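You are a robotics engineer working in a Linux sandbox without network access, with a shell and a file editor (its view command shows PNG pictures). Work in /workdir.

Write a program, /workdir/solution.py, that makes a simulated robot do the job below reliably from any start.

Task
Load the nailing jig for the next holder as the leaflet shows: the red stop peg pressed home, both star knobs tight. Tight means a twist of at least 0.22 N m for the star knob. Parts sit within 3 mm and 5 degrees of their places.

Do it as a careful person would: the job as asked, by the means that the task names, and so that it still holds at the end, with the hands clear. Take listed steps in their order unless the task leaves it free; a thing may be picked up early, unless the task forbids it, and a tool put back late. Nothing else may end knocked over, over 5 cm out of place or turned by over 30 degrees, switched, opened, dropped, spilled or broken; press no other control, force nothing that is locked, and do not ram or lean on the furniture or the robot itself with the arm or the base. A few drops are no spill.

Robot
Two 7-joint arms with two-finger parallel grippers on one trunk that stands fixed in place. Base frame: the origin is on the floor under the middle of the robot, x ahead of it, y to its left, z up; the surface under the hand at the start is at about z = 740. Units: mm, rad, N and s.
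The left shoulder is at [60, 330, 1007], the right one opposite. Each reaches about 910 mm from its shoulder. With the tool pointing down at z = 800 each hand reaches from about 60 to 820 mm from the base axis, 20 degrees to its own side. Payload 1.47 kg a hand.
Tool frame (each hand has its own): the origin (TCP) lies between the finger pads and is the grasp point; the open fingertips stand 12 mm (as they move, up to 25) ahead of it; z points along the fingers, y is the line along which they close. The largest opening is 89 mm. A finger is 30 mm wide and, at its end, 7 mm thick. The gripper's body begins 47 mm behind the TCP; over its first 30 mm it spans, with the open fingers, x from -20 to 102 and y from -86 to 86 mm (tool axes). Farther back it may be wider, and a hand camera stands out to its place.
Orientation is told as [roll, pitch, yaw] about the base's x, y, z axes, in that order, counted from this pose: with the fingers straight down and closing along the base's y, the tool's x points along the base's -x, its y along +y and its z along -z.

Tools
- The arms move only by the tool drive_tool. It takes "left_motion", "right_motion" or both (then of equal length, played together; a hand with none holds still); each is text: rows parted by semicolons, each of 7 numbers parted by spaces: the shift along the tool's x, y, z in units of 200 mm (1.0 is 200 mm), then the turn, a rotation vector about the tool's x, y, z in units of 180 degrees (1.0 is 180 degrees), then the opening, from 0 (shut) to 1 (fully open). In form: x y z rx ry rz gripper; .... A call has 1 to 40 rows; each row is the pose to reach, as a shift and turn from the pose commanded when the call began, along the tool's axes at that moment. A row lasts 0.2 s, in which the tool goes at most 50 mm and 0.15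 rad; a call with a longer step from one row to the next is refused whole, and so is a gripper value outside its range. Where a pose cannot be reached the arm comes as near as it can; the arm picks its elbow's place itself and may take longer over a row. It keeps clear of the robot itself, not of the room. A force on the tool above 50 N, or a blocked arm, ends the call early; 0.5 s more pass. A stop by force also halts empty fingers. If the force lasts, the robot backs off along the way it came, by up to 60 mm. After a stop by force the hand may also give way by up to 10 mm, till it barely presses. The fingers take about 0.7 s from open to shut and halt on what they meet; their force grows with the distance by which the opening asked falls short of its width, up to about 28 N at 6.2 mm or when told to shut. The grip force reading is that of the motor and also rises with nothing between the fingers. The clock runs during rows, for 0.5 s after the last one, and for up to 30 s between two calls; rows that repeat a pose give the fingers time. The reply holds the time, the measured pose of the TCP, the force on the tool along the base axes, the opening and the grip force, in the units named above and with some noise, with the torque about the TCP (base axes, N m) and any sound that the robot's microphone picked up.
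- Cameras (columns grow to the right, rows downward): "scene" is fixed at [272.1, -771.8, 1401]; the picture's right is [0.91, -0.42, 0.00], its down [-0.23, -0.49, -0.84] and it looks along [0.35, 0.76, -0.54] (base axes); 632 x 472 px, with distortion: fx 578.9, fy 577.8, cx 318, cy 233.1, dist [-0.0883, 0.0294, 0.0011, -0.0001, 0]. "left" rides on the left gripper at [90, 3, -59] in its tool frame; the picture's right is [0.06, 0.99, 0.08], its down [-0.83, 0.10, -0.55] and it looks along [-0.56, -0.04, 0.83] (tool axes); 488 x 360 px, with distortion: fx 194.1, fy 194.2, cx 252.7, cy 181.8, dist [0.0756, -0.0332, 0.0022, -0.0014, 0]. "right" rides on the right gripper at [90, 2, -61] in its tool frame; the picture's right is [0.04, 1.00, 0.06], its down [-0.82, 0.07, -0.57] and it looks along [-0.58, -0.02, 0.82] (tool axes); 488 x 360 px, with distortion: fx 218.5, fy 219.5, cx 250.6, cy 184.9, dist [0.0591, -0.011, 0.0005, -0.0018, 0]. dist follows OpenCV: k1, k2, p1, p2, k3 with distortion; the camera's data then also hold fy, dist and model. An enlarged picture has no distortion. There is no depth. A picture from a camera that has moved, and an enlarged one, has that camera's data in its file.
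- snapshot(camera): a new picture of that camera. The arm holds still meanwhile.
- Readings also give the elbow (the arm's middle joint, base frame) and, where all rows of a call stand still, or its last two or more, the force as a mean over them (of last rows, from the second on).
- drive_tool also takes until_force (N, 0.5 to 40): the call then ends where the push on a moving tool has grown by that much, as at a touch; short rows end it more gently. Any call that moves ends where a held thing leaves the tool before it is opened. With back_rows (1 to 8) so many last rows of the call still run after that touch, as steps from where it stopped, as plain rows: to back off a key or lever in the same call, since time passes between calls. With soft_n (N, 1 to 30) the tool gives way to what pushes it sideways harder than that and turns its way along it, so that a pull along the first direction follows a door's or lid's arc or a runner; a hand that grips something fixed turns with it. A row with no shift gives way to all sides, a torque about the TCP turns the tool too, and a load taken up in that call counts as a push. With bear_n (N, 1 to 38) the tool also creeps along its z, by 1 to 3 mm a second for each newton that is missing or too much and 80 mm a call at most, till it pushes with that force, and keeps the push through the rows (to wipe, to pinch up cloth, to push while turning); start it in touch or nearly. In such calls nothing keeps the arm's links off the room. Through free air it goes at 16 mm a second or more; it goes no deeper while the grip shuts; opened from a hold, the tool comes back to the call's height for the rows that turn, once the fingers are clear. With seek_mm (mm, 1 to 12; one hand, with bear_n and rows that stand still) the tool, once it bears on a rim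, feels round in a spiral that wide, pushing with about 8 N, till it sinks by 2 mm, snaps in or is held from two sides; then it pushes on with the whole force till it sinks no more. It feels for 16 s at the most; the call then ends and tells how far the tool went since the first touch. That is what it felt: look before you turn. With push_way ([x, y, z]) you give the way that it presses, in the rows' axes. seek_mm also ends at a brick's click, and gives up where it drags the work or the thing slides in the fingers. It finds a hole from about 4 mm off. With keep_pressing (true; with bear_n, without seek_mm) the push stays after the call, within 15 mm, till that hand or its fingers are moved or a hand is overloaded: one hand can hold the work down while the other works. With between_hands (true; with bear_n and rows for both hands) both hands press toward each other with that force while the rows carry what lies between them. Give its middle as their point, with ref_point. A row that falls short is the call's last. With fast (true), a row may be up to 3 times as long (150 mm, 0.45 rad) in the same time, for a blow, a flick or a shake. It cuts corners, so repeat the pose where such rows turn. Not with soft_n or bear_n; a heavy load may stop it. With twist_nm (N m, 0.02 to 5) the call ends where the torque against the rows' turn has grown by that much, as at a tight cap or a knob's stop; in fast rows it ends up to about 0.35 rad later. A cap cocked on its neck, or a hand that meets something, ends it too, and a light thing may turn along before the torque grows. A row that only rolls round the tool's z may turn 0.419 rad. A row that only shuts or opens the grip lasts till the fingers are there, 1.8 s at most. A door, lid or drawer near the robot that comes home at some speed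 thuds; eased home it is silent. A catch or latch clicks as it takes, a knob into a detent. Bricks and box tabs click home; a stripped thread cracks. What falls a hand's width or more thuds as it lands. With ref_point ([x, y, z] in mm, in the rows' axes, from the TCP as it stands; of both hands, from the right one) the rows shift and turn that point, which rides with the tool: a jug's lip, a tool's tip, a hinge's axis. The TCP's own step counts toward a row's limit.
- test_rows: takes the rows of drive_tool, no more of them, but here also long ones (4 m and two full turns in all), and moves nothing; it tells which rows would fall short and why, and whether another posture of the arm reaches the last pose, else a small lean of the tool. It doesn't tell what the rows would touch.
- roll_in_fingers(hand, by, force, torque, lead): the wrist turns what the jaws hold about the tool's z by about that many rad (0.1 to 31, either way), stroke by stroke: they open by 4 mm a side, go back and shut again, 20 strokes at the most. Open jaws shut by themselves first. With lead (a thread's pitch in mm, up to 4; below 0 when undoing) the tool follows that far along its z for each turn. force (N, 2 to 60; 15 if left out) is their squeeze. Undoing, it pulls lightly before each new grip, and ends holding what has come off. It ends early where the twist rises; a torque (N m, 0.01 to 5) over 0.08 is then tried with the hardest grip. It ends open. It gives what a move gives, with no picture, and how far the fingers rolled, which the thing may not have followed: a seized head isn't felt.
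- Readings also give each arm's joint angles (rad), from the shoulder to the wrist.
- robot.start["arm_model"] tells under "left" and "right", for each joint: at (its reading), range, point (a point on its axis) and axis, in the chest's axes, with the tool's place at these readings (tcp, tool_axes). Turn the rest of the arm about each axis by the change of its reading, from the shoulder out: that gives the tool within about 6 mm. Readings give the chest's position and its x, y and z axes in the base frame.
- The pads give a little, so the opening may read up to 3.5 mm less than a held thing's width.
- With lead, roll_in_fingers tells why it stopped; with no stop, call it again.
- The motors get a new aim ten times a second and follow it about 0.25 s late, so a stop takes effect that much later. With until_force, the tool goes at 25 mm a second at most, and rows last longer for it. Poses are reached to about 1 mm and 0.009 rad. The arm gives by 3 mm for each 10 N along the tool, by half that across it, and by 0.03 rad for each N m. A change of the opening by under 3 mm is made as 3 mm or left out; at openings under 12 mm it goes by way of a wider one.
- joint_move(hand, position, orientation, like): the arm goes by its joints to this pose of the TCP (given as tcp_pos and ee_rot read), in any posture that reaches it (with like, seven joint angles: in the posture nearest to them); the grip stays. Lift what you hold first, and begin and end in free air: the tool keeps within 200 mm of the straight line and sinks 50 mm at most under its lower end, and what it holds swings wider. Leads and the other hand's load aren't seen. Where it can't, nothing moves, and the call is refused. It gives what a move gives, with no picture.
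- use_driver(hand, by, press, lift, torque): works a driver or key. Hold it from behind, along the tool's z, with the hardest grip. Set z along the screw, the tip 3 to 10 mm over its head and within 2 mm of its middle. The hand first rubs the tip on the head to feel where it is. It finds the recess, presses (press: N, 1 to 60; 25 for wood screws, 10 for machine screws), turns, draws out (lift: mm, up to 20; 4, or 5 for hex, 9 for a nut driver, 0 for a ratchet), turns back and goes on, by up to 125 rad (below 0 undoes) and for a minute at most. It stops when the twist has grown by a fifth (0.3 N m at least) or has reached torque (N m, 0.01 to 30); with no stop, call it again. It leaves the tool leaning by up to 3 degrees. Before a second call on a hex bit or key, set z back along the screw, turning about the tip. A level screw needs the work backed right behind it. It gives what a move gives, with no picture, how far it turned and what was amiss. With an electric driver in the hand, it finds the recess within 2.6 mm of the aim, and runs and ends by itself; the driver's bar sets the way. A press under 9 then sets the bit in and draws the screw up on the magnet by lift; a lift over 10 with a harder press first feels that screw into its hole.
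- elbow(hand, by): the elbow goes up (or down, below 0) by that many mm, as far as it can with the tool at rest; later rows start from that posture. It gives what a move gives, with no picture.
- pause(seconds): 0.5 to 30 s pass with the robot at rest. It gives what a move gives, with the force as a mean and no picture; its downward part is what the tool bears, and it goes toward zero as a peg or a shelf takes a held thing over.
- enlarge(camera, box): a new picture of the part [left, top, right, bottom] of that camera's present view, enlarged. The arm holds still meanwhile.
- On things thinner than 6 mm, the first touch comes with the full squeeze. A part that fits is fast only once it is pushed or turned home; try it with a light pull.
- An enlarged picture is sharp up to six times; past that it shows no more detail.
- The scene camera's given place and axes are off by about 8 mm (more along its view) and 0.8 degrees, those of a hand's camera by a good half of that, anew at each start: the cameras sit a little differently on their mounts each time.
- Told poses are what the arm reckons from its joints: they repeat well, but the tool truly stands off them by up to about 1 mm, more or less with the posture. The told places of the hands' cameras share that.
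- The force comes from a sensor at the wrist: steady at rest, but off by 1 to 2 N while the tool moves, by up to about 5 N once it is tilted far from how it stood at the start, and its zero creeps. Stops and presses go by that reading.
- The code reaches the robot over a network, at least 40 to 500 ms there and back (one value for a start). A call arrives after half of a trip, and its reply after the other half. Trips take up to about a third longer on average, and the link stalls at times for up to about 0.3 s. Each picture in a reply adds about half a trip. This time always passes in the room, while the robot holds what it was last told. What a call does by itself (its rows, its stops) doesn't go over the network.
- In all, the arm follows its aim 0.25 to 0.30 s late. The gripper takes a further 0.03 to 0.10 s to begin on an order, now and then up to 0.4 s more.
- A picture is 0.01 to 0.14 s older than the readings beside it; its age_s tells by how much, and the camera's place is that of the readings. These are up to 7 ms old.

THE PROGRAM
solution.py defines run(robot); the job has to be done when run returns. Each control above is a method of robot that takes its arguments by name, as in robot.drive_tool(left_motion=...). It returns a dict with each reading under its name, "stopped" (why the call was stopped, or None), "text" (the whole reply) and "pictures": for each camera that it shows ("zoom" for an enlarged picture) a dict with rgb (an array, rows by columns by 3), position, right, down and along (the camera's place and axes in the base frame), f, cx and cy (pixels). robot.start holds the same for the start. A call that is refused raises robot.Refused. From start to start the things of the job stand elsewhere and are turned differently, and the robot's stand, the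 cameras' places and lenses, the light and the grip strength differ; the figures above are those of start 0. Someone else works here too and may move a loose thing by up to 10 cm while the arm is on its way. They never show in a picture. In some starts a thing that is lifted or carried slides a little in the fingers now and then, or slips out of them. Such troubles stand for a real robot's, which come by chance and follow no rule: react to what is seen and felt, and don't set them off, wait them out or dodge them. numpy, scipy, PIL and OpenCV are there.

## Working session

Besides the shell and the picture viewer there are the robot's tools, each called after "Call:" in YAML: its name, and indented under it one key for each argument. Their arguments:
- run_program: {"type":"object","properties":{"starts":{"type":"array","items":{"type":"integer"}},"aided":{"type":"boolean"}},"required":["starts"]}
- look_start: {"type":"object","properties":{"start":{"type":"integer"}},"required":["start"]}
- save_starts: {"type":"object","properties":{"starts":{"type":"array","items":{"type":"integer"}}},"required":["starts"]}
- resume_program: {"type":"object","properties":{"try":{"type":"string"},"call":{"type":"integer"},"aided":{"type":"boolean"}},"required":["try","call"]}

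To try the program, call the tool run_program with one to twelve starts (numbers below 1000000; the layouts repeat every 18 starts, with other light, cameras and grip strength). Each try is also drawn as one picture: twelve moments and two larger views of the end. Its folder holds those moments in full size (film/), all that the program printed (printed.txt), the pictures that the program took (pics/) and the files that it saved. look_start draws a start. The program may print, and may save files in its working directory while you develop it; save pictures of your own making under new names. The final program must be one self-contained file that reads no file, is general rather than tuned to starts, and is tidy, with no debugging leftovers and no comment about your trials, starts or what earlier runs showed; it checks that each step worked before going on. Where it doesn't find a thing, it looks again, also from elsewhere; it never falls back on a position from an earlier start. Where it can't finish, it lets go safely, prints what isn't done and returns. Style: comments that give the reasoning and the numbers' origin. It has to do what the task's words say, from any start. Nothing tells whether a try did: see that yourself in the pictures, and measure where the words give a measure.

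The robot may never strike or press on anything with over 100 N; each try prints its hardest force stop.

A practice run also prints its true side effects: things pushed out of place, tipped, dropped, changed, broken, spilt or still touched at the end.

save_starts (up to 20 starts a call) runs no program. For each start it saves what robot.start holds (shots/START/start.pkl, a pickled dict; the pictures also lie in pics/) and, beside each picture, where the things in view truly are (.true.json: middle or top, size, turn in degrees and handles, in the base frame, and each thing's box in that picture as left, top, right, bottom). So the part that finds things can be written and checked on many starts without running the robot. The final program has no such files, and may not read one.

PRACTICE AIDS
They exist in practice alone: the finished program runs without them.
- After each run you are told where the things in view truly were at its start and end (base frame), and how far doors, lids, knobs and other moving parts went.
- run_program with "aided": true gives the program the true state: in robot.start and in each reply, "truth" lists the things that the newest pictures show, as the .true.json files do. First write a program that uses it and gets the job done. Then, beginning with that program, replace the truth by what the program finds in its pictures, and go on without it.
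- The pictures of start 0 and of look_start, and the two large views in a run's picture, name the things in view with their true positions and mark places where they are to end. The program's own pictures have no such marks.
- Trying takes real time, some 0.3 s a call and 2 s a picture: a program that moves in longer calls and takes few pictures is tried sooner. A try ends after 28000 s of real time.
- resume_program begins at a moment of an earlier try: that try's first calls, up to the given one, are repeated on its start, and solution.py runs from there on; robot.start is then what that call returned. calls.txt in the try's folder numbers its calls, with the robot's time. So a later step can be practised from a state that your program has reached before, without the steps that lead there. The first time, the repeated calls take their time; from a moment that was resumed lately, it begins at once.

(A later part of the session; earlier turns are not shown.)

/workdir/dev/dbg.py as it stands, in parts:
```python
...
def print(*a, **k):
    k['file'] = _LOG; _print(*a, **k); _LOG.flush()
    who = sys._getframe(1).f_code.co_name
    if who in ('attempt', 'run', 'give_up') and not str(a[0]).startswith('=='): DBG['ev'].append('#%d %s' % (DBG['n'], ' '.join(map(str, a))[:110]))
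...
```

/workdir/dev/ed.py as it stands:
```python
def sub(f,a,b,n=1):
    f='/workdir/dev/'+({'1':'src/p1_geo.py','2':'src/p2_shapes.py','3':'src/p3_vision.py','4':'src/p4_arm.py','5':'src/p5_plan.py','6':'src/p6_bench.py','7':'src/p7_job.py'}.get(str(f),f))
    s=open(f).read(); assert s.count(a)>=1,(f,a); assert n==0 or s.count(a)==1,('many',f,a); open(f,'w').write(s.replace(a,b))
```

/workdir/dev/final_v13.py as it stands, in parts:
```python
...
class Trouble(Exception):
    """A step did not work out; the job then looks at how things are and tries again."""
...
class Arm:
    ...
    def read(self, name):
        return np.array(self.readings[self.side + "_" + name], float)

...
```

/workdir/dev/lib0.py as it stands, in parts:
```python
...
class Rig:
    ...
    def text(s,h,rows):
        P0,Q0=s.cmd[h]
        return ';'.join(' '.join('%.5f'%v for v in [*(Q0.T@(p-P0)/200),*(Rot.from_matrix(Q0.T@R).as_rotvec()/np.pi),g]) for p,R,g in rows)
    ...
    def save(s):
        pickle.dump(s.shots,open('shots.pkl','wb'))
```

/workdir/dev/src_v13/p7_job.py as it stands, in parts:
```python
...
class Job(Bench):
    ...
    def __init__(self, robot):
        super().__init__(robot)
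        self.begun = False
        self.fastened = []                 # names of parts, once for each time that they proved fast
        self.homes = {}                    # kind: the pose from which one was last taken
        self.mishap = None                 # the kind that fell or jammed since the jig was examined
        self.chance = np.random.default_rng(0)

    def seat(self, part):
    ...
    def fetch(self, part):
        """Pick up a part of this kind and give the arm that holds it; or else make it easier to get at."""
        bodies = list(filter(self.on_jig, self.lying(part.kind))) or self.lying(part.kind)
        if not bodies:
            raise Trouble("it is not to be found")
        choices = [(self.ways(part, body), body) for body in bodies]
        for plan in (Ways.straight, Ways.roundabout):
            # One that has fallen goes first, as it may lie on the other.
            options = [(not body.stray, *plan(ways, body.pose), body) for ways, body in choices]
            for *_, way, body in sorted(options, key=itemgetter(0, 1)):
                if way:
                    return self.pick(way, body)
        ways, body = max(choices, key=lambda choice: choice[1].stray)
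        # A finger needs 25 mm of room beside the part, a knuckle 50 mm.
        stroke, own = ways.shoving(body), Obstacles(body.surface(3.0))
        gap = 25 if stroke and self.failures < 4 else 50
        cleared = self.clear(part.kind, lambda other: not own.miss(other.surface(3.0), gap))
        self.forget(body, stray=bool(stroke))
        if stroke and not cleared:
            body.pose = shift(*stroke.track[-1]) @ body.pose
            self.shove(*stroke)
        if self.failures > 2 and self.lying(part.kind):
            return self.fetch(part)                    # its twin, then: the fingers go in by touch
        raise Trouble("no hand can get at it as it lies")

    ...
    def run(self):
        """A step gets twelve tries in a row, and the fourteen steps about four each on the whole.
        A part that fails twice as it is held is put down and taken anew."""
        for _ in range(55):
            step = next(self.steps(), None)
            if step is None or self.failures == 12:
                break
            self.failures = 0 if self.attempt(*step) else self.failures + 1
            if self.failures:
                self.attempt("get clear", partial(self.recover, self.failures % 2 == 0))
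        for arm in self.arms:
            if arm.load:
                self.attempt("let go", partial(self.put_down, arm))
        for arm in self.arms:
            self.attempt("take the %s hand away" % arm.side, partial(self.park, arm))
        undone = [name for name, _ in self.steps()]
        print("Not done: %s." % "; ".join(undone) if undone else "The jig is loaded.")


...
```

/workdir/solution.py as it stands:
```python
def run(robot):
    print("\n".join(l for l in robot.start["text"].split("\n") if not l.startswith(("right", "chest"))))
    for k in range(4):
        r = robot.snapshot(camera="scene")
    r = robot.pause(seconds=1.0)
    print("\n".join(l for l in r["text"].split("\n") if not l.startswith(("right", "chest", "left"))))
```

```bash
cd /workdir/runs/052_start161/pics; cat 234_zoom.json | cut -c1-600; echo; python -c "
from PIL import Image, ImageDraw
import glob
fs=sorted([f for f in glob.glob('*_zoom.png') if 250<=int(f.split('_')[0])<=320], key=lambda f:int(f.split('_')[0]))[:20]
print(fs)
o=Image.new('RGB',(390*5,288*4))
for i,f in enumerate(fs):
    o.paste(Image.open(f).convert('RGB').resize((390,288)).rotate(180),(390*(i%5),288*(i//5))); ImageDraw.Draw(o).text((390*(i%5)+3,288*(i//5)+3),f,fill=(255,255,0))
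o.save('/workdir/dev/b161.png')"
```

```text
{"position": [673.7, 76.5, 931.2], "right": [0.9952, 0.0221, -0.0954], "down": [0.0662, -0.8695, 0.4895], "along": [-0.0722, -0.4935, -0.8667], "f": 442.3, "cx": 219.0, "cy": 41.2, "age_s": 0.097}

['250_zoom.png', '251_zoom.png', '253_zoom.png', '254_zoom.png', '265_zoom.png', '267_zoom.png', '269_zoom.png', '271_zoom.png', '273_zoom.png', '276_zoom.png', '278_zoom.png', '281_zoom.png', '283_zoom.png', '285_zoom.png', '288_zoom.png', '290_zoom.png', '292_zoom.png', '294_zoom.png', '296_zoom.png', '298_zoom.png']
```

View /workdir/dev/b161.png

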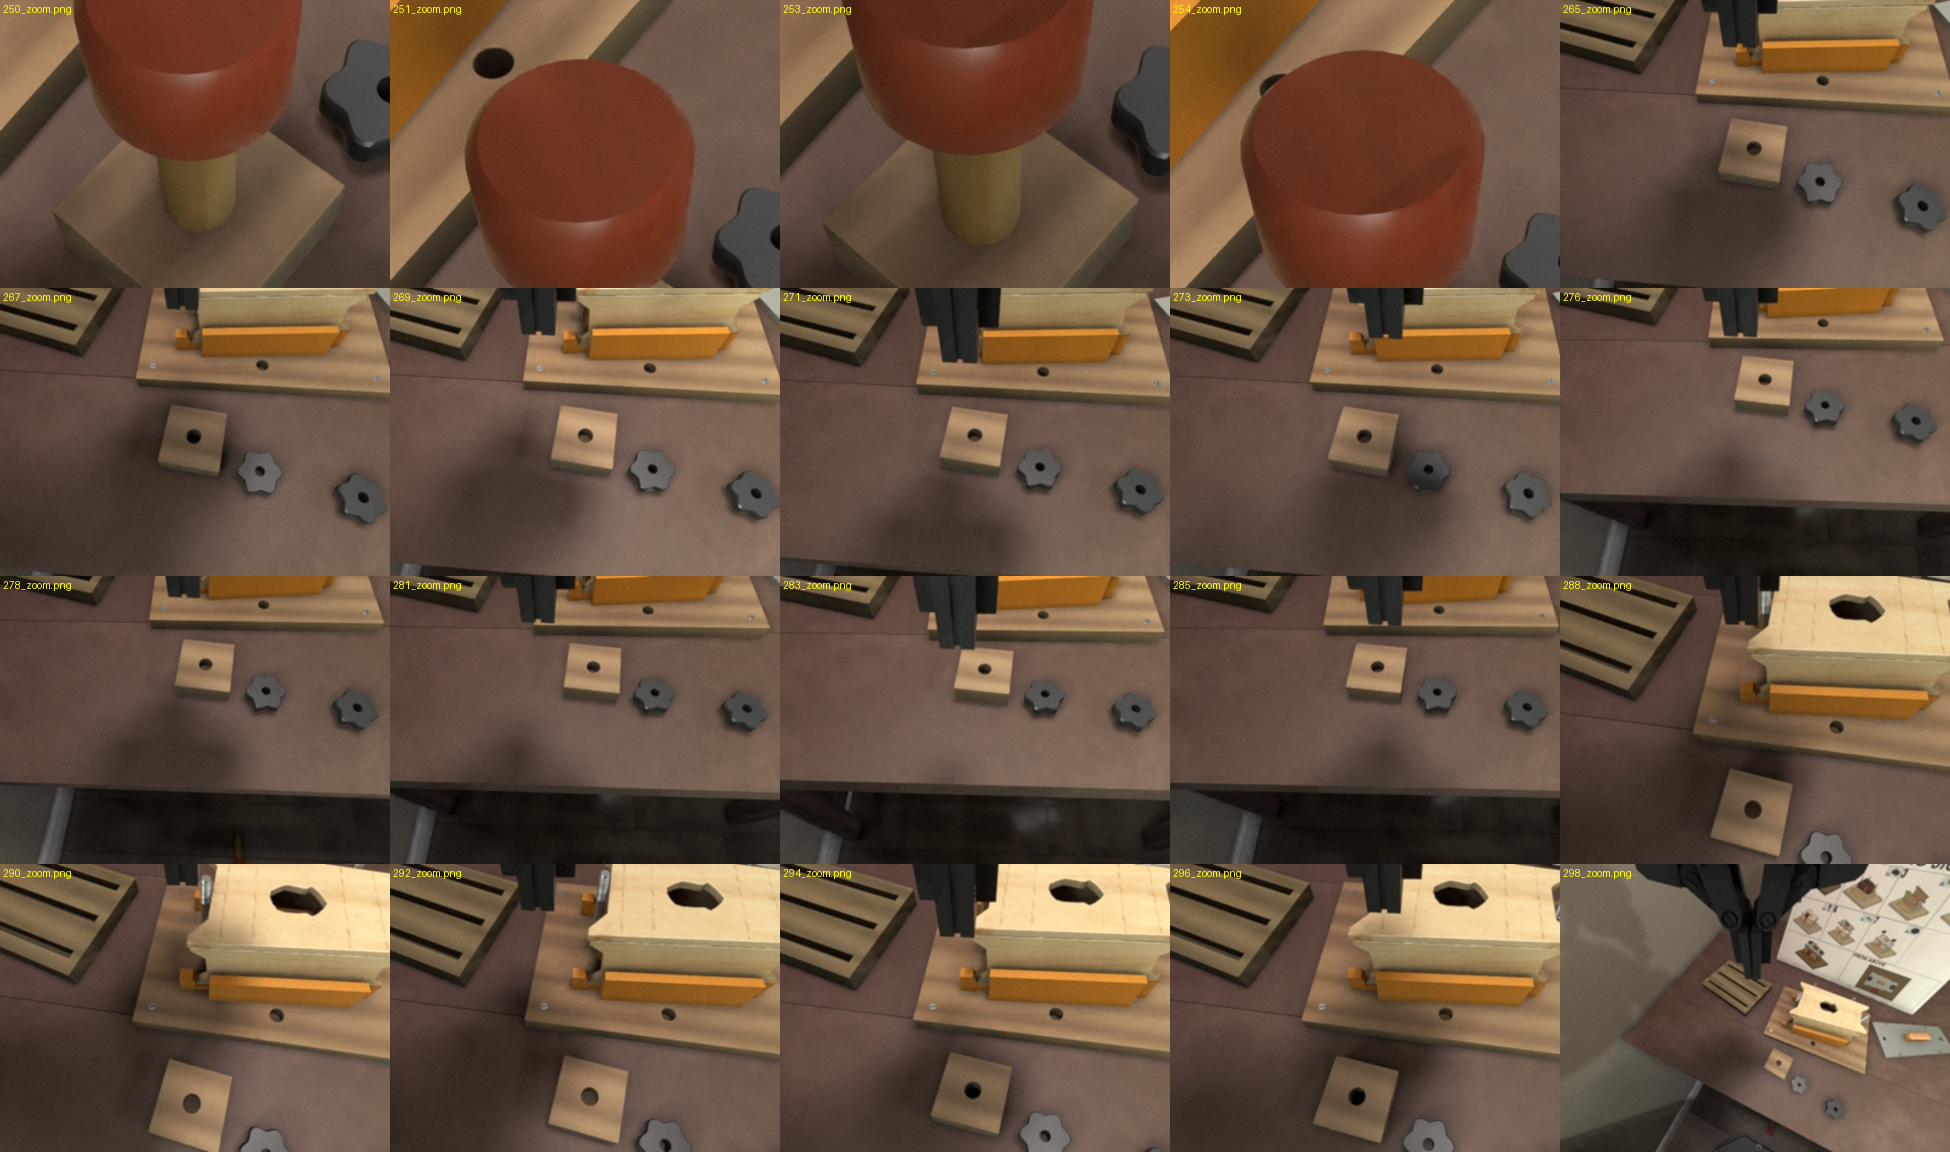

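```bash
cd /workdir/dev; python - <<'EOF'
p='src/p7_job.py'; s=open(p).read()
def sub(a,b):
    global s
    assert s.count(a)==1,a
    s=s.replace(a,b)
sub('''        self.chance = np.random.default_rng(0)
''','''        self.searches = 0                  # of the whole table, in vain, for the part that is due
        self.chance = np.random.default_rng(0)
''')
sub('''        if not bodies:
            raise Trouble("it is not to be found")
''','''        self.searches = 0 if bodies else self.searches + 1
        if not bodies:
            raise Trouble("it is not to be found")
''')
sub('''        A part that fails twice as it is held is put down and taken anew."""''',
'''        A part that fails twice as it is held is put down and taken anew. One that three searches
        miss, one from each side that the table is surveyed from, is given up as lost."""''')
sub('''self.failures == 12:''','''self.failures == 12 or self.searches == 3:''')
open(p,'w').write(s)
EOF
./mk.sh final; diff final_v13.py ../solution.py; sed -n 1,30p ../solution.py; rm -rf /workdir/runs/052_start161/pics/[0-9][0-9][0-9][0-9]_*
```

```text
2154 ../solution.py
1713a1714
>         self.searches = 0                  # of the whole table, in vain, for the part that is due
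1782a1784
>         self.searches = 0 if bodies else self.searches + 1
2133c2135,2136
<         A part that fails twice as it is held is put down and taken anew."""
---
>         A part that fails twice as it is held is put down and taken anew. One that three searches
>         miss, one from each side that the table is surveyed from, is given up as lost."""
2136c2139
<             if step is None or self.failures == 12:
---
>             if step is None or self.failures == 12 or self.searches == 3:
"""Load the nailing jig as the leaflet shows.

The leaflet's order: the tapered core, a side slat along each of its flanks, the face slat on top,
the red stop peg pressed home, the nail guide over the two studs, and a star knob tight on each.

Every thing has a model of its edges, which is fitted to enlarged pictures from the hand cameras.
The jig is screwed down, so it also serves to calibrate them. For each part a grip is planned that
can both take it and seat it, if need be by way of the other hand. Over the jig the part is
measured again in the fingers, then lowered by touch, and last looked at in its seat. A step that
does not work out raises Trouble; the job then finds out how things lie and goes on from there.

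Lengths are in mm, angles in degrees and forces in N, unless told otherwise.
"""
from collections import namedtuple
from functools import lru_cache, partial
from itertools import chain, islice, product, takewhile
from operator import itemgetter

import cv2
import numpy as np
from scipy.spatial import cKDTree
from scipy.spatial.transform import Rotation

# --------------------------------------------------------------------------
# Poses, as 4 x 4 matrices
# --------------------------------------------------------------------------
EX, EY, EZ = np.eye(3)
FIRST = itemgetter(0)                      # options are tuples that begin with their cost or score
```

Call:
run_program:
  starts: [161]

```text
start 161: the program ran to its end; ended at 1071 s after 431 calls; force stops 0; side effects: none; picture: runs/055_start161/film.png
truly, at the start (base frame, mm): side slat middle [748.0, 257.0, 771.0], turned 75.0 degrees; side slat middle [704.0, 268.0, 771.0], turned 75.0 degrees; tapered core middle [563.0, -223.0, 769.0], turned -87.0 degrees; face slat middle [661.0, 279.0, 789.0], turned -105.0 degrees; nail guide middle [730.0, -235.0, 754.0], turned -67.0 degrees; stop peg middle [531.0, 65.0, 797.0], turned -44.0 degrees; star knob middle [507.0, 8.0, 748.0], turned -118.0 degrees; star knob middle [492.0, -73.0, 748.0], turned -142.0 degrees; peg block middle [531.0, 65.0, 751.0], turned -96.0 degrees; slat stand middle [705.0, 269.0, 752.0], turned -105.0 degrees
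truly, at the end (base frame, mm): side slat middle [710.0, 3.0, 798.0], turned -95.0 degrees; side slat middle [635.0, 3.0, 798.0], turned -85.0 degrees; tapered core middle [672.0, 2.0, 787.0], turned -90.0 degrees; face slat middle [673.0, 3.0, 835.0], turned -90.0 degrees; nail guide middle [671.0, 3.0, 853.0], turned -90.0 degrees; stop peg middle [610.0, 2.0, 793.0], turned 12.0 degrees; star knob middle [672.0, 75.0, 853.0], turned 1.0 degrees; star knob middle [672.0, -69.0, 853.0], turned -9.0 degrees; peg block middle [531.0, 65.0, 751.0], turned -96.0 degrees; slat stand middle [705.0, 269.0, 752.0], turned -105.0 degrees
Could not seat the right knob: it has slipped out of the fingers.
The jig is loaded.
```

```bash
cd /workdir; python - <<'EOF'
import solution as S, numpy as np, types
class A:
    def __init__(s, robot, readings, side): s.side=side; s.load=None; s.robot=robot
S.Arm=A
r=types.SimpleNamespace(start={}, Refused=type('R',(Exception,),{}))
j=S.Job(r); j.begun=True
j.stock=lambda *a,**k: False
j.recover=lambda *a: None
j.park=lambda arm: print('park',arm.side)
j.run()
EOF
rm -rf __pycache__; awk 'length>116' solution.py | wc -l
```

```text
Could not seat the core: it is not to be found.
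Could not seat the core: it is not to be found.
Could not seat the core: it is not to be found.
park left
park right
Not done: seat the core; seat the far side slat; seat the near side slat; seat the face slat; seat the stop peg; press the stop peg home; seat the nail guide; seat the left knob; tighten the left knob; seat the right knob; tighten the right knob; try the left knob again; try the right knob again.
1
```

Call:
run_program:
  starts: [166,167,168,169,170,171,172,173,174,175,176,177]

```text
start 166: the program ran to its end; ended at 1005 s after 439 calls; force stops 0; side effects: none; picture: runs/056_start166/film.png
truly, at the start (base frame, mm): side slat middle [673.0, 186.0, 771.0], turned -96.0 degrees; side slat middle [717.0, 180.0, 771.0], turned 84.0 degrees; tapered core middle [517.0, -302.0, 768.0], turned -135.0 degrees; face slat middle [628.0, 191.0, 788.0], turned 84.0 degrees; nail guide middle [709.0, -330.0, 753.0], turned -115.0 degrees; stop peg middle [532.0, 121.0, 796.0], turned 51.0 degrees; star knob middle [492.0, -40.0, 748.0], turned -114.0 degrees; star knob middle [514.0, -137.0, 748.0], turned -91.0 degrees; peg block middle [532.0, 121.0, 750.0], turned -124.0 degrees
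truly, at the end (base frame, mm): side slat middle [713.0, -71.0, 798.0], turned -101.0 degrees; side slat middle [638.0, -62.0, 798.0], turned -92.0 degrees; tapered core middle [676.0, -68.0, 786.0], turned -96.0 degrees; face slat middle [676.0, -67.0, 834.0], turned -97.0 degrees; nail guide middle [675.0, -67.0, 852.0], turned -97.0 degrees; stop peg middle [614.0, -60.0, 792.0], turned 45.0 degrees; star knob middle [684.0, 4.0, 852.0], turned -60.0 degrees; star knob middle [667.0, -139.0, 853.0], turned -89.0 degrees; peg block middle [532.0, 121.0, 750.0], turned -124.0 degrees; slat stand middle [671.0, 186.0, 751.0], turned -96.0 degrees
Could not seat the core: it is no longer where it was.
The jig is loaded.

start 167: the program ran to its end; ended at 1231 s after 523 calls; force stops 0; side effects: none; picture: runs/056_start167/film.png
truly, at the start (base frame, mm): side slat middle [701.0, 236.0, 771.0], turned -91.0 degrees; side slat middle [614.0, 238.0, 771.0], turned -91.0 degrees; tapered core middle [582.0, -315.0, 769.0], turned -107.0 degrees; face slat middle [657.0, 236.0, 788.0], turned -91.0 degrees; nail guide middle [720.0, -287.0, 754.0], turned -79.0 degrees; stop peg middle [486.0, 107.0, 796.0], turned 165.0 degrees; star knob middle [496.0, -23.0, 749.0], turned -81.0 degrees; star knob middle [479.0, -117.0, 749.0], turned -70.0 degrees; peg block middle [486.0, 107.0, 751.0], turned -126.0 degrees; slat stand middle [657.0, 236.0, 752.0], turned -91.0 degrees
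truly, at the end (base frame, mm): side slat middle [701.0, -23.0, 798.0], turned -98.0 degrees; side slat middle [628.0, -19.0, 798.0], turned -88.0 degrees; tapered core middle [664.0, -22.0, 786.0], turned -93.0 degrees; face slat middle [661.0, -21.0, 833.0], turned -93.0 degrees; nail guide middle [663.0, -21.0, 850.0], turned -93.0 degrees; stop peg middle [603.0, -18.0, 792.0], turned -51.0 degrees; star knob middle [668.0, 47.0, 850.0], turned 50.0 degrees; star knob middle [660.0, -91.0, 850.0], turned -137.0 degrees; peg block middle [486.0, 107.0, 751.0], turned -126.0 degrees; slat stand middle [657.0, 236.0, 752.0], turned -91.0 degrees
Could not seat the far side slat: it has slid too far to be seated in the way that was meant.
Could not seat the far side slat: as it was held it could not be seated.
Could not seat the stop peg: the stop peg is not in its seat.
Could not seat the left knob: it is no longer where it was.
Could not seat the left knob: it is no longer where it was.
The jig is loaded.

start 168: the program ran to its end; ended at 1070 s after 405 calls; force stops 0; side effects: none; picture: runs/056_start168/film.png
truly, at the start (base frame, mm): side slat middle [635.0, 257.0, 763.0], turned -79.0 degrees; side slat middle [593.0, 248.0, 763.0], turned -79.0 degrees; tapered core middle [549.0, -179.0, 760.0], turned -98.0 degrees; face slat middle [677.0, 264.0, 780.0], turned -79.0 degrees; nail guide middle [752.0, -173.0, 746.0], turned -70.0 degrees; stop peg middle [478.0, 191.0, 787.0], turned -10.0 degrees; star knob middle [567.0, 68.0, 741.0], turned -103.0 degrees; star knob middle [538.0, -57.0, 741.0], turned -108.0 degrees; peg block middle [478.0, 191.0, 743.0], turned -43.0 degrees
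truly, at the end (base frame, mm): side slat middle [637.0, 39.0, 789.0], turned -83.0 degrees; side slat middle [708.0, 41.0, 789.0], turned -92.0 degrees; tapered core middle [673.0, 40.0, 778.0], turned -88.0 degrees; face slat middle [672.0, 40.0, 823.0], turned -88.0 degrees; nail guide middle [672.0, 40.0, 840.0], turned -88.0 degrees; stop peg middle [614.0, 37.0, 783.0], turned 51.0 degrees; star knob middle [676.0, -29.0, 841.0], turned 86.0 degrees; star knob middle [670.0, 107.0, 841.0], turned 104.0 degrees; peg block middle [478.0, 191.0, 743.0], turned -43.0 degrees; slat stand middle [632.0, 256.0, 744.0], turned -78.0 degrees
The jig is loaded.

start 169: the program ran to its end; ended at 1044 s after 438 calls; force stops 0; side effects: none; picture: runs/056_start169/film.png
truly, at the start (base frame, mm): side slat middle [566.0, 249.0, 776.0], turned -76.0 degrees; side slat middle [648.0, 268.0, 776.0], turned 104.0 degrees; tapered core middle [591.0, -217.0, 773.0], turned -92.0 degrees; face slat middle [607.0, 259.0, 792.0], turned 104.0 degrees; nail guide middle [723.0, -269.0, 759.0], turned -105.0 degrees; stop peg middle [522.0, 34.0, 799.0], turned -29.0 degrees; star knob middle [473.0, -38.0, 754.0], turned -80.0 degrees; star knob middle [497.0, -101.0, 754.0], turned -70.0 degrees; peg block middle [522.0, 34.0, 756.0], turned -64.0 degrees; slat stand middle [607.0, 258.0, 757.0], turned -76.0 degrees
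truly, at the end (base frame, mm): side slat middle [712.0, -15.0, 801.0], turned -96.0 degrees; side slat middle [642.0, -14.0, 801.0], turned -87.0 degrees; tapered core middle [678.0, -15.0, 790.0], turned -91.0 degrees; face slat middle [678.0, -15.0, 835.0], turned -91.0 degrees; nail guide middle [677.0, -15.0, 852.0], turned -92.0 degrees; stop peg middle [619.0, -14.0, 796.0], turned -32.0 degrees; star knob middle [679.0, 52.0, 852.0], turned 32.0 degrees; star knob middle [676.0, -82.0, 852.0], turned -29.0 degrees; slat stand middle [605.0, 258.0, 757.0], turned -77.0 degrees; peg block middle [522.0, 34.0, 756.0], turned -64.0 degrees
Could not seat the core: it has slipped out of the fingers.
The jig is loaded.

start 170: the program ran to its end; ended at 1079 s after 425 calls; force stops 0; side effects: none; picture: runs/056_start170/film.png
truly, at the start (base frame, mm): side slat middle [634.0, 249.0, 778.0], turned -86.0 degrees; side slat middle [592.0, 246.0, 778.0], turned -86.0 degrees; tapered core middle [541.0, -237.0, 775.0], turned -113.0 degrees; face slat middle [677.0, 250.0, 795.0], turned -86.0 degrees; nail guide middle [682.0, -240.0, 761.0], turned -73.0 degrees; stop peg middle [468.0, 134.0, 802.0], turned 147.0 degrees; star knob middle [503.0, -5.0, 756.0], turned -52.0 degrees; star knob middle [547.0, -31.0, 756.0], turned -86.0 degrees; peg block middle [468.0, 134.0, 758.0], turned -126.0 degrees; slat stand middle [634.0, 248.0, 759.0], turned -86.0 degrees
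truly, at the end (base frame, mm): side slat middle [617.0, 6.0, 804.0], turned -85.0 degrees; side slat middle [687.0, 6.0, 804.0], turned -95.0 degrees; tapered core middle [652.0, 6.0, 792.0], turned -90.0 degrees; face slat middle [653.0, 5.0, 838.0], turned -90.0 degrees; nail guide middle [651.0, 6.0, 855.0], turned -90.0 degrees; stop peg middle [593.0, 5.0, 798.0], turned 146.0 degrees; star knob middle [652.0, 73.0, 855.0], turned 99.0 degrees; star knob middle [652.0, -63.0, 855.0], turned 36.0 degrees; peg block middle [468.0, 134.0, 758.0], turned -126.0 degrees; slat stand middle [633.0, 248.0, 759.0], turned -86.0 degrees
Could not seat the face slat: it has slid too far for the grip that the other hand meant to take.
Could not seat the nail guide: it is no longer where it was.
The jig is loaded.

start 171: the program ran to its end; ended at 1083 s after 420 calls; force stops 0; side effects: none; picture: runs/056_start171/film.png
truly, at the start (base frame, mm): side slat middle [653.0, 180.0, 776.0], turned -112.0 degrees; side slat middle [696.0, 161.0, 776.0], turned 68.0 degrees; tapered core middle [508.0, -288.0, 774.0], turned -95.0 degrees; face slat middle [611.0, 198.0, 795.0], turned 68.0 degrees; nail guide middle [657.0, -292.0, 758.0], turned -90.0 degrees; stop peg middle [511.0, 14.0, 803.0], turned 178.0 degrees; star knob middle [453.0, -52.0, 753.0], turned -105.0 degrees; star knob middle [422.0, -152.0, 753.0], turned -77.0 degrees; peg block middle [511.0, 14.0, 755.0], turned -107.0 degrees; slat stand middle [653.0, 179.0, 756.0], turned -112.0 degrees
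truly, at the end (base frame, mm): side slat middle [686.0, -64.0, 804.0], turned -101.0 degrees; side slat middle [609.0, -56.0, 804.0], turned -91.0 degrees; tapered core middle [647.0, -61.0, 792.0], turned -96.0 degrees; face slat middle [648.0, -60.0, 842.0], turned -96.0 degrees; nail guide middle [647.0, -60.0, 860.0], turned -96.0 degrees; stop peg middle [584.0, -54.0, 798.0], turned 170.0 degrees; star knob middle [655.0, 13.0, 861.0], turned -31.0 degrees; star knob middle [640.0, -134.0, 861.0], turned 9.0 degrees; slat stand middle [653.0, 179.0, 756.0], turned -112.0 degrees; peg block middle [511.0, 14.0, 755.0], turned -107.0 degrees
Could not seat the nail guide: it is no longer where it was.
The jig is loaded.

start 172: the program ran to its end; ended at 1067 s after 418 calls; force stops 0; side effects: none; picture: runs/056_start172/film.png
truly, at the start (base frame, mm): side slat middle [610.0, 314.0, 772.0], turned -70.0 degrees; side slat middle [570.0, 299.0, 772.0], turned -70.0 degrees; tapered core middle [570.0, -253.0, 770.0], turned -66.0 degrees; face slat middle [650.0, 327.0, 789.0], turned -70.0 degrees; nail guide middle [756.0, -203.0, 756.0], turned -91.0 degrees; stop peg middle [486.0, 87.0, 797.0], turned 111.0 degrees; star knob middle [483.0, -18.0, 750.0], turned -104.0 degrees; star knob middle [548.0, -29.0, 750.0], turned -52.0 degrees; peg block middle [486.0, 87.0, 753.0], turned -60.0 degrees
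truly, at the end (base frame, mm): side slat middle [618.0, 31.0, 798.0], turned -83.0 degrees; side slat middle [689.0, 34.0, 798.0], turned -92.0 degrees; tapered core middle [653.0, 32.0, 787.0], turned -88.0 degrees; face slat middle [654.0, 32.0, 833.0], turned -88.0 degrees; nail guide middle [653.0, 32.0, 850.0], turned -88.0 degrees; stop peg middle [594.0, 30.0, 793.0], turned 110.0 degrees; star knob middle [651.0, 100.0, 850.0], turned -71.0 degrees; star knob middle [656.0, -37.0, 850.0], turned -26.0 degrees; peg block middle [486.0, 87.0, 753.0], turned -60.0 degrees; slat stand middle [609.0, 313.0, 754.0], turned -70.0 degrees
Could not seat the core: it is no longer where it was.
The jig is loaded.

start 173: the program ran to its end; ended at 1112 s after 395 calls; force stops 1, the hardest at 50 N; side effects: none; picture: runs/056_start173/film.png
truly, at the start (base frame, mm): side slat middle [596.0, 242.0, 767.0], turned 62.0 degrees; side slat middle [522.0, 283.0, 767.0], turned -118.0 degrees; tapered core middle [529.0, -230.0, 764.0], turned -102.0 degrees; face slat middle [559.0, 263.0, 783.0], turned 62.0 degrees; nail guide middle [707.0, -275.0, 750.0], turned -79.0 degrees; stop peg middle [460.0, 16.0, 790.0], turned 80.0 degrees; star knob middle [481.0, -39.0, 745.0], turned -71.0 degrees; star knob middle [449.0, -111.0, 745.0], turned -84.0 degrees; peg block middle [460.0, 16.0, 747.0], turned -84.0 degrees; slat stand middle [559.0, 263.0, 748.0], turned -118.0 degrees
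truly, at the end (base frame, mm): side slat middle [625.0, -13.0, 792.0], turned -87.0 degrees; side slat middle [695.0, -14.0, 792.0], turned -96.0 degrees; tapered core middle [659.0, -13.0, 781.0], turned -92.0 degrees; face slat middle [660.0, -13.0, 826.0], turned -92.0 degrees; nail guide middle [659.0, -14.0, 843.0], turned -91.0 degrees; stop peg middle [602.0, -12.0, 787.0], turned 77.0 degrees; star knob middle [661.0, 53.0, 843.0], turned 97.0 degrees; star knob middle [658.0, -81.0, 843.0], turned 38.0 degrees; slat stand middle [559.0, 263.0, 748.0], turned -118.0 degrees; peg block middle [460.0, 16.0, 747.0], turned -84.0 degrees
The jig is loaded.

start 174: the program ran to its end; ended at 1050 s after 397 calls; force stops 0; side effects: none; picture: runs/056_start174/film.png
truly, at the start (base frame, mm): side slat middle [609.0, 243.0, 765.0], turned -81.0 degrees; side slat middle [651.0, 249.0, 765.0], turned -81.0 degrees; tapered core middle [550.0, -304.0, 762.0], turned -54.0 degrees; face slat middle [566.0, 235.0, 782.0], turned -81.0 degrees; nail guide middle [708.0, -322.0, 748.0], turned -97.0 degrees; stop peg middle [477.0, 54.0, 789.0], turned -121.0 degrees; star knob middle [577.0, -185.0, 743.0], turned -121.0 degrees; star knob middle [480.0, -125.0, 743.0], turned -86.0 degrees; peg block middle [477.0, 54.0, 745.0], turned -89.0 degrees; slat stand middle [609.0, 242.0, 746.0], turned -81.0 degrees
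truly, at the end (base frame, mm): side slat middle [615.0, -37.0, 791.0], turned -90.0 degrees; side slat middle [687.0, -42.0, 791.0], turned -99.0 degrees; tapered core middle [651.0, -41.0, 780.0], turned -94.0 degrees; face slat middle [652.0, -40.0, 826.0], turned -94.0 degrees; nail guide middle [651.0, -40.0, 843.0], turned -94.0 degrees; stop peg middle [592.0, -36.0, 786.0], turned -128.0 degrees; star knob middle [646.0, -109.0, 844.0], turned -166.0 degrees; star knob middle [656.0, 28.0, 844.0], turned -158.0 degrees; slat stand middle [607.0, 242.0, 746.0], turned -81.0 degrees; peg block middle [477.0, 54.0, 745.0], turned -89.0 degrees
The jig is loaded.

start 175: the program ran to its end; ended at 1167 s after 420 calls; force stops 0; side effects: none; picture: runs/056_start175/film.png
truly, at the start (base frame, mm): side slat middle [644.0, 223.0, 777.0], turned -68.0 degrees; side slat middle [688.0, 240.0, 777.0], turned 112.0 degrees; tapered core middle [469.0, -276.0, 774.0], turned -111.0 degrees; face slat middle [602.0, 206.0, 795.0], turned 112.0 degrees; nail guide middle [671.0, -345.0, 759.0], turned -98.0 degrees; stop peg middle [508.0, 59.0, 803.0], turned -37.0 degrees; star knob middle [502.0, -56.0, 753.0], turned -105.0 degrees; star knob middle [467.0, -168.0, 753.0], turned -108.0 degrees; peg block middle [508.0, 59.0, 756.0], turned -96.0 degrees; slat stand middle [645.0, 223.0, 757.0], turned -68.0 degrees
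truly, at the end (base frame, mm): side slat middle [702.0, -72.0, 805.0], turned -101.0 degrees; side slat middle [624.0, -64.0, 805.0], turned -92.0 degrees; tapered core middle [663.0, -69.0, 793.0], turned -96.0 degrees; face slat middle [663.0, -69.0, 842.0], turned -96.0 degrees; nail guide middle [662.0, -69.0, 861.0], turned -96.0 degrees; stop peg middle [600.0, -62.0, 799.0], turned -43.0 degrees; star knob middle [671.0, 5.0, 861.0], turned -44.0 degrees; star knob middle [655.0, -142.0, 861.0], turned -46.0 degrees; slat stand middle [644.0, 222.0, 757.0], turned -68.0 degrees; peg block middle [508.0, 59.0, 756.0], turned -96.0 degrees
The jig is loaded.

start 176: the program ran to its end; ended at 1043 s after 417 calls; force stops 0; side effects: none; picture: runs/056_start176/film.png
truly, at the start (base frame, mm): side slat middle [657.0, 327.0, 779.0], turned 92.0 degrees; side slat middle [570.0, 326.0, 779.0], turned -88.0 degrees; tapered core middle [597.0, -177.0, 777.0], turned -82.0 degrees; face slat middle [613.0, 327.0, 796.0], turned 92.0 degrees; nail guide middle [760.0, -233.0, 762.0], turned -116.0 degrees; stop peg middle [532.0, 145.0, 804.0], turned -40.0 degrees; star knob middle [517.0, -16.0, 757.0], turned -78.0 degrees; star knob middle [484.0, -111.0, 757.0], turned -98.0 degrees; peg block middle [532.0, 145.0, 760.0], turned -43.0 degrees
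truly, at the end (base frame, mm): side slat middle [711.0, 57.0, 805.0], turned -91.0 degrees; side slat middle [639.0, 52.0, 805.0], turned -81.0 degrees; tapered core middle [675.0, 54.0, 794.0], turned -86.0 degrees; face slat middle [675.0, 53.0, 841.0], turned -86.0 degrees; nail guide middle [673.0, 54.0, 858.0], turned -86.0 degrees; stop peg middle [615.0, 49.0, 800.0], turned 24.0 degrees; star knob middle [669.0, 122.0, 858.0], turned -145.0 degrees; star knob middle [679.0, -15.0, 858.0], turned 160.0 degrees; peg block middle [533.0, 145.0, 760.0], turned -43.0 degrees; slat stand middle [611.0, 327.0, 761.0], turned -89.0 degrees
Could not seat the right knob: it is no longer where it was.
The jig is loaded.

start 177: the program ran to its end; ended at 1030 s after 398 calls; force stops 0; side effects: none; picture: runs/056_start177/film.png
truly, at the start (base frame, mm): side slat middle [682.0, 247.0, 778.0], turned -111.0 degrees; side slat middle [604.0, 278.0, 778.0], turned -111.0 degrees; tapered core middle [526.0, -290.0, 776.0], turned -93.0 degrees; face slat middle [642.0, 261.0, 795.0], turned -111.0 degrees; nail guide middle [703.0, -281.0, 762.0], turned -59.0 degrees; stop peg middle [482.0, 89.0, 802.0], turned 84.0 degrees; star knob middle [500.0, -30.0, 757.0], turned -133.0 degrees; star knob middle [483.0, -99.0, 757.0], turned -98.0 degrees; peg block middle [482.0, 89.0, 759.0], turned -103.0 degrees; slat stand middle [642.0, 262.0, 760.0], turned -111.0 degrees
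truly, at the end (base frame, mm): side slat middle [707.0, -32.0, 804.0], turned -97.0 degrees; side slat middle [637.0, -29.0, 804.0], turned -88.0 degrees; tapered core middle [672.0, -31.0, 793.0], turned -93.0 degrees; face slat middle [671.0, -31.0, 838.0], turned -92.0 degrees; nail guide middle [671.0, -31.0, 855.0], turned -93.0 degrees; stop peg middle [614.0, -29.0, 799.0], turned 81.0 degrees; star knob middle [675.0, 36.0, 855.0], turned -154.0 degrees; star knob middle [669.0, -98.0, 855.0], turned -168.0 degrees; peg block middle [482.0, 89.0, 759.0], turned -103.0 degrees; slat stand middle [642.0, 262.0, 760.0], turned -111.0 degrees
The jig is loaded.
```

```bash
cd /workdir; cmp solution.py runs/056_start177/solution.py && echo same; awk 'length>116 {print FILENAME": "FNR": "length": "$0}' solution.py; cat runs/056_start167/printed.txt; ls runs | grep -E "start(5|23|41|59|77|95|113|131|149)$"; ls runs/056_start167 runs/056_start167/film; awk '{printf "%s %s %s | ", $1,$2,substr($4,1,5)} END{print ""}' runs/056_start167/calls.txt | fold -w 230
```

```text
same
solution.py: 1578: 117:             tops = np.array([view.top_view(image, corner, (10, 1), (72, 120)) for view, image in zip(views, images)])
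Could not seat the far side slat: it has slid too far to be seated in the way that was meant.
Could not seat the far side slat: as it was held it could not be seated.
Could not seat the stop peg: the stop peg is not in its seat.
Could not seat the left knob: it is no longer where it was.
Could not seat the left knob: it is no longer where it was.
The jig is loaded.
007_start5
015_start5
017_start5
019_start5
027_start23
028_start41
030_start59
039_start77
044_start95
045_start95
047_start113
049_start131
050_start149
runs/056_start167:
calls.txt
film
film.png
pics
printed.txt
solution.py

runs/056_start167/film:
00_0s.png
01_30s.png
02_79s.png
03_106s.png
04_183s.png
05_257s.png
06_378s.png
07_475s.png
08_651s.png
09_805s.png
10_1153s.png
11_1231s.png
1 0.1 snaps | 2 0.3 snaps | 3 6.3 joint | 4 8.2 joint | 5 8.3 enlar | 6 8.6 enlar | 7 9.1 enlar | 8 12.1 joint | 9 12.2 enlar | 10 16.8 joint | 11 16.9 enlar | 12 20.9 joint | 13 21.0 enlar | 14 23.7 joint | 15 30.3 joint | 16 30.
4 enlar | 17 30.6 enlar | 18 31.4 enlar | 19 33.7 joint | 20 33.9 enlar | 21 37.7 joint | 22 37.9 enlar | 23 41.8 joint | 24 41.9 enlar | 25 49.0 joint | 26 49.1 enlar | 27 50.2 enlar | 28 50.6 enlar | 29 50.9 enlar | 30 51.2 enla
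r | 31 51.9 enlar | 32 52.2 enlar | 33 52.5 enlar | 34 52.9 enlar | 35 55.1 enlar | 36 56.5 enlar | 37 58.0 enlar | 38 59.4 enlar | 39 67.3 joint | 40 73.8 joint | 41 74.0 enlar | 42 74.7 enlar | 43 75.1 enlar | 44 75.5 enlar | 45
 76.0 enlar | 46 78.0 enlar | 47 78.4 enlar | 48 78.7 enlar | 49 79.0 enlar | 50 79.3 enlar | 51 86.5 joint | 52 91.2 joint | 53 92.7 drive | 54 92.8 enlar | 55 93.0 enlar | 56 95.8 drive | 57 95.9 enlar | 58 96.1 enlar | 59 97.3 
drive | 60 100.5 drive | 61 102.0 drive | 62 104.4 drive | 63 106.2 drive | 64 108.1 joint | 65 108.3 enlar | 66 108.5 enlar | 67 108.7 enlar | 68 108.9 enlar | 69 117.9 drive | 70 118.0 enlar | 71 118.2 enlar | 72 118.4 enlar | 7
3 118.6 enlar | 74 123.7 drive | 75 130.4 drive | 76 131.2 drive | 77 132.5 drive | 78 134.6 drive | 79 134.7 enlar | 80 134.9 enlar | 81 135.1 enlar | 82 135.3 enlar | 83 154.5 drive | 84 159.0 joint | 85 161.2 joint | 86 162.9 d
rive | 87 166.8 drive | 88 166.9 enlar | 89 168.6 drive | 90 168.8 enlar | 91 169.0 enlar | 92 172.1 drive | 93 172.2 enlar | 94 172.4 enlar | 95 173.7 drive | 96 177.2 drive | 97 178.4 drive | 98 180.8 drive | 99 182.7 drive | 10
0 184.5 joint | 101 184.7 enlar | 102 184.8 enlar | 103 185.0 enlar | 104 185.2 enlar | 105 191.9 pause | 106 199.1 joint | 107 203.3 drive | 108 209.7 drive | 109 211.0 drive | 110 213.0 drive | 111 215.1 pause | 112 217.9 drive 
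| 113 218.8 drive | 114 224.2 joint | 115 225.1 drive | 116 225.2 enlar | 117 226.5 drive | 118 226.6 enlar | 119 228.1 drive | 120 228.2 enlar | 121 229.5 drive | 122 229.7 enlar | 123 231.0 drive | 124 231.1 enlar | 125 235.1 en
lar | 126 235.3 enlar | 127 257.1 joint | 128 258.1 drive | 129 262.1 drive | 130 262.3 enlar | 131 264.1 drive | 132 264.2 enlar | 133 264.4 enlar | 134 267.6 drive | 135 267.7 enlar | 136 267.9 enlar | 137 269.1 drive | 138 272.
2 drive | 139 273.4 drive | 140 275.8 drive | 141 277.7 drive | 142 279.2 joint | 143 279.4 enlar | 144 279.7 enlar | 145 279.9 enlar | 146 280.1 enlar | 147 285.1 drive | 148 288.4 drive | 149 288.5 enlar | 150 288.7 enlar | 151 
288.9 enlar | 152 289.1 enlar | 153 294.4 drive | 154 301.1 drive | 155 302.4 drive | 156 304.5 drive | 157 304.6 enlar | 158 304.8 enlar | 159 305.0 enlar | 160 305.2 enlar | 161 310.5 drive | 162 312.6 joint | 163 313.9 drive | 
164 317.7 drive | 165 317.8 enlar | 166 319.6 drive | 167 319.7 enlar | 168 319.9 enlar | 169 323.6 drive | 170 323.7 enlar | 171 323.9 enlar | 172 325.2 drive | 173 328.4 drive | 174 329.7 drive | 175 332.0 drive | 176 333.9 driv
e | 177 335.4 joint | 178 335.6 enlar | 179 335.8 enlar | 180 336.0 enlar | 181 336.2 enlar | 182 344.0 drive | 183 344.1 enlar | 184 344.3 enlar | 185 344.5 enlar | 186 344.7 enlar | 187 350.1 drive | 188 356.5 drive | 189 357.8 
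drive | 190 359.9 drive | 191 360.0 enlar | 192 360.2 enlar | 193 360.4 enlar | 194 360.6 enlar | 195 378.0 drive | 196 380.3 joint | 197 382.1 drive | 198 386.0 drive | 199 386.1 enlar | 200 387.8 drive | 201 387.9 enlar | 202 38
8.1 enlar | 203 391.0 drive | 204 391.1 enlar | 205 391.3 enlar | 206 392.4 drive | 207 395.7 drive | 208 397.2 drive | 209 399.5 drive | 210 406.3 drive | 211 408.7 joint | 212 409.5 drive | 213 411.0 drive | 214 412.9 joint | 21
5 413.1 enlar | 216 413.2 enlar | 217 417.4 drive | 218 417.6 enlar | 219 417.7 enlar | 220 418.9 drive | 221 422.1 drive | 222 423.5 drive | 223 424.8 drive | 224 426.9 drive | 225 428.7 drive | 226 431.2 joint | 227 432.3 drive 
| 228 436.4 joint | 229 438.4 joint | 230 440.4 joint | 231 440.5 enlar | 232 440.7 enlar | 233 440.9 enlar | 234 441.1 enlar | 235 451.1 drive | 236 451.2 enlar | 237 451.4 enlar | 238 451.6 enlar | 239 451.9 enlar | 240 460.0 dr
ive | 241 463.8 drive | 242 465.1 drive | 243 467.1 drive | 244 467.2 enlar | 245 467.5 enlar | 246 467.8 enlar | 247 467.9 enlar | 248 473.7 joint | 249 475.0 drive | 250 475.1 enlar | 251 475.3 enlar | 252 476.5 drive | 253 476.
6 enlar | 254 476.9 enlar | 255 478.0 drive | 256 481.0 drive | 257 482.5 drive | 258 484.9 drive | 259 486.7 drive | 260 488.7 joint | 261 488.8 enlar | 262 489.0 enlar | 263 489.3 enlar | 264 489.5 enlar | 265 499.4 drive | 266 
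499.6 enlar | 267 499.8 enlar | 268 499.9 enlar | 269 500.1 enlar | 270 504.2 drive | 271 507.2 drive | 272 508.5 drive | 273 510.6 drive | 274 510.7 enlar | 275 510.9 enlar | 276 511.1 enlar | 277 511.3 enlar | 278 515.0 drive | 
279 516.2 joint | 280 516.3 enlar | 281 516.5 enlar | 282 516.7 enlar | 283 516.9 enlar | 284 521.8 pause | 285 524.6 drive | 286 526.0 joint | 287 526.8 drive | 288 527.0 enlar | 289 528.1 drive | 290 528.2 enlar | 291 529.6 driv
e | 292 529.7 enlar | 293 531.0 drive | 294 531.1 enlar | 295 532.5 drive | 296 532.6 enlar | 297 536.8 enlar | 298 537.0 enlar | 299 540.7 joint | 300 542.1 drive | 301 542.2 enlar | 302 542.4 enlar | 303 547.4 drive | 304 547.5 
enlar | 305 547.7 enlar | 306 548.8 drive | 307 552.0 drive | 308 553.4 drive | 309 555.7 drive | 310 557.6 drive | 311 560.9 joint | 312 564.0 joint | 313 564.2 enlar | 314 564.4 enlar | 315 564.6 enlar | 316 564.8 enlar | 317 57
4.2 drive | 318 574.3 enlar | 319 574.5 enlar | 320 574.7 enlar | 321 574.9 enlar | 322 578.4 drive | 323 581.5 drive | 324 583.1 drive | 325 585.1 drive | 326 585.3 enlar | 327 585.5 enlar | 328 585.7 enlar | 329 585.9 enlar | 33
0 590.0 drive | 331 590.8 drive | 332 596.8 joint | 333 598.5 drive | 334 600.7 drive | 335 602.5 drive | 336 603.8 drive | 337 605.0 drive | 338 606.3 drive | 339 607.5 drive | 340 608.8 drive | 341 610.1 drive | 342 611.3 drive 
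| 343 612.6 drive | 344 613.9 drive | 345 615.1 drive | 346 617.1 drive | 347 618.2 drive | 348 619.6 drive | 349 619.8 enlar | 350 620.0 enlar | 351 620.3 enlar | 352 620.5 enlar | 353 625.1 joint | 354 626.4 drive | 355 626.5 en
lar | 356 626.8 enlar | 357 631.1 drive | 358 631.3 enlar | 359 631.5 enlar | 360 632.6 drive | 361 635.9 drive | 362 637.3 drive | 363 639.7 drive | 364 641.5 drive | 365 643.9 joint | 366 644.0 enlar | 367 644.2 enlar | 368 644.
4 enlar | 369 644.6 enlar | 370 650.6 drive | 371 650.7 enlar | 372 650.9 enlar | 373 651.2 enlar | 374 651.4 enlar | 375 655.9 drive | 376 659.6 drive | 377 660.4 drive | 378 661.7 drive | 379 663.8 drive | 380 663.9 enlar | 381 
664.1 enlar | 382 664.3 enlar | 383 664.5 enlar | 384 672.9 joint | 385 675.6 joint | 386 677.8 drive | 387 678.0 enlar | 388 681.6 pause | 389 684.4 drive | 390 686.4 joint | 391 692.4 joint | 392 692.6 enlar | 393 695.4 enlar | 
394 697.0 enlar | 395 698.3 enlar | 396 699.6 enlar | 397 707.6 joint | 398 710.5 joint | 399 712.3 drive | 400 712.5 enlar | 401 718.1 drive | 402 718.2 enlar | 403 722.1 pause | 404 724.9 drive | 405 726.2 drive | 406 728.5 join
t | 407 730.0 joint | 408 730.1 enlar | 409 733.4 enlar | 410 734.8 enlar | 411 736.2 enlar | 412 737.8 enlar | 413 742.8 joint | 414 747.6 joint | 415 748.7 drive | 416 748.8 enlar | 417 754.9 drive | 418 755.0 enlar | 419 757.7 
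drive | 420 760.8 drive | 421 762.2 drive | 422 764.5 drive | 423 766.4 drive | 424 770.7 joint | 425 771.0 enlar | 426 771.2 enlar | 427 771.5 enlar | 428 771.7 enlar | 429 780.0 drive | 430 780.1 enlar | 431 780.3 enlar | 432 78
0.5 enlar | 433 780.7 enlar | 434 788.9 drive | 435 790.7 drive | 436 798.4 drive | 437 800.9 drive | 438 801.7 drive | 439 803.2 drive | 440 805.2 drive | 441 811.7 joint | 442 813.0 drive | 443 814.0 drive | 444 817.5 drive | 44
5 818.9 drive | 446 883.7 roll_ | 447 936.8 roll_ | 448 937.8 drive | 449 939.9 drive | 450 940.0 enlar | 451 940.2 enlar | 452 940.5 enlar | 453 950.0 joint | 454 955.8 joint | 455 957.2 drive | 456 957.4 enlar | 457 963.5 drive 
| 458 963.6 enlar | 459 963.8 enlar | 460 967.6 drive | 461 970.7 drive | 462 972.1 drive | 463 974.6 drive | 464 976.4 drive | 465 978.2 joint | 466 978.3 enlar | 467 978.5 enlar | 468 978.7 enlar | 469 978.9 enlar | 470 988.0 dr
ive | 471 988.1 enlar | 472 988.3 enlar | 473 988.5 enlar | 474 988.8 enlar | 475 997.0 drive | 476 998.9 drive | 477 1006.9 drive | 478 1009.7 drive | 479 1010.5 drive | 480 1012.0 drive | 481 1014.0 drive | 482 1020.5 joint | 48
3 1021.7 drive | 484 1023.1 drive | 485 1026.5 drive | 486 1028.3 drive | 487 1093.4 roll_ | 488 1138.3 roll_ | 489 1139.4 drive | 490 1141.4 drive | 491 1141.5 enlar | 492 1141.7 enlar | 493 1142.0 enlar | 494 1142.3 enlar | 495 
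1153.4 joint | 496 1155.7 joint | 497 1156.8 drive | 498 1157.8 drive | 499 1161.3 drive | 500 1162.5 drive | 501 1174.8 roll_ | 502 1176.3 drive | 503 1178.4 drive | 504 1178.5 enlar | 505 1178.9 enlar | 506 1179.2 enlar | 507 11
88.3 joint | 508 1194.2 joint | 509 1195.3 drive | 510 1196.5 drive | 511 1199.9 drive | 512 1201.7 drive | 513 1214.5 roll_ | 514 1215.5 drive | 515 1217.6 drive | 516 1217.7 enlar | 517 1217.9 enlar | 518 1218.1 enlar | 519 1218
.3 enlar | 520 1231.0 joint | 
```

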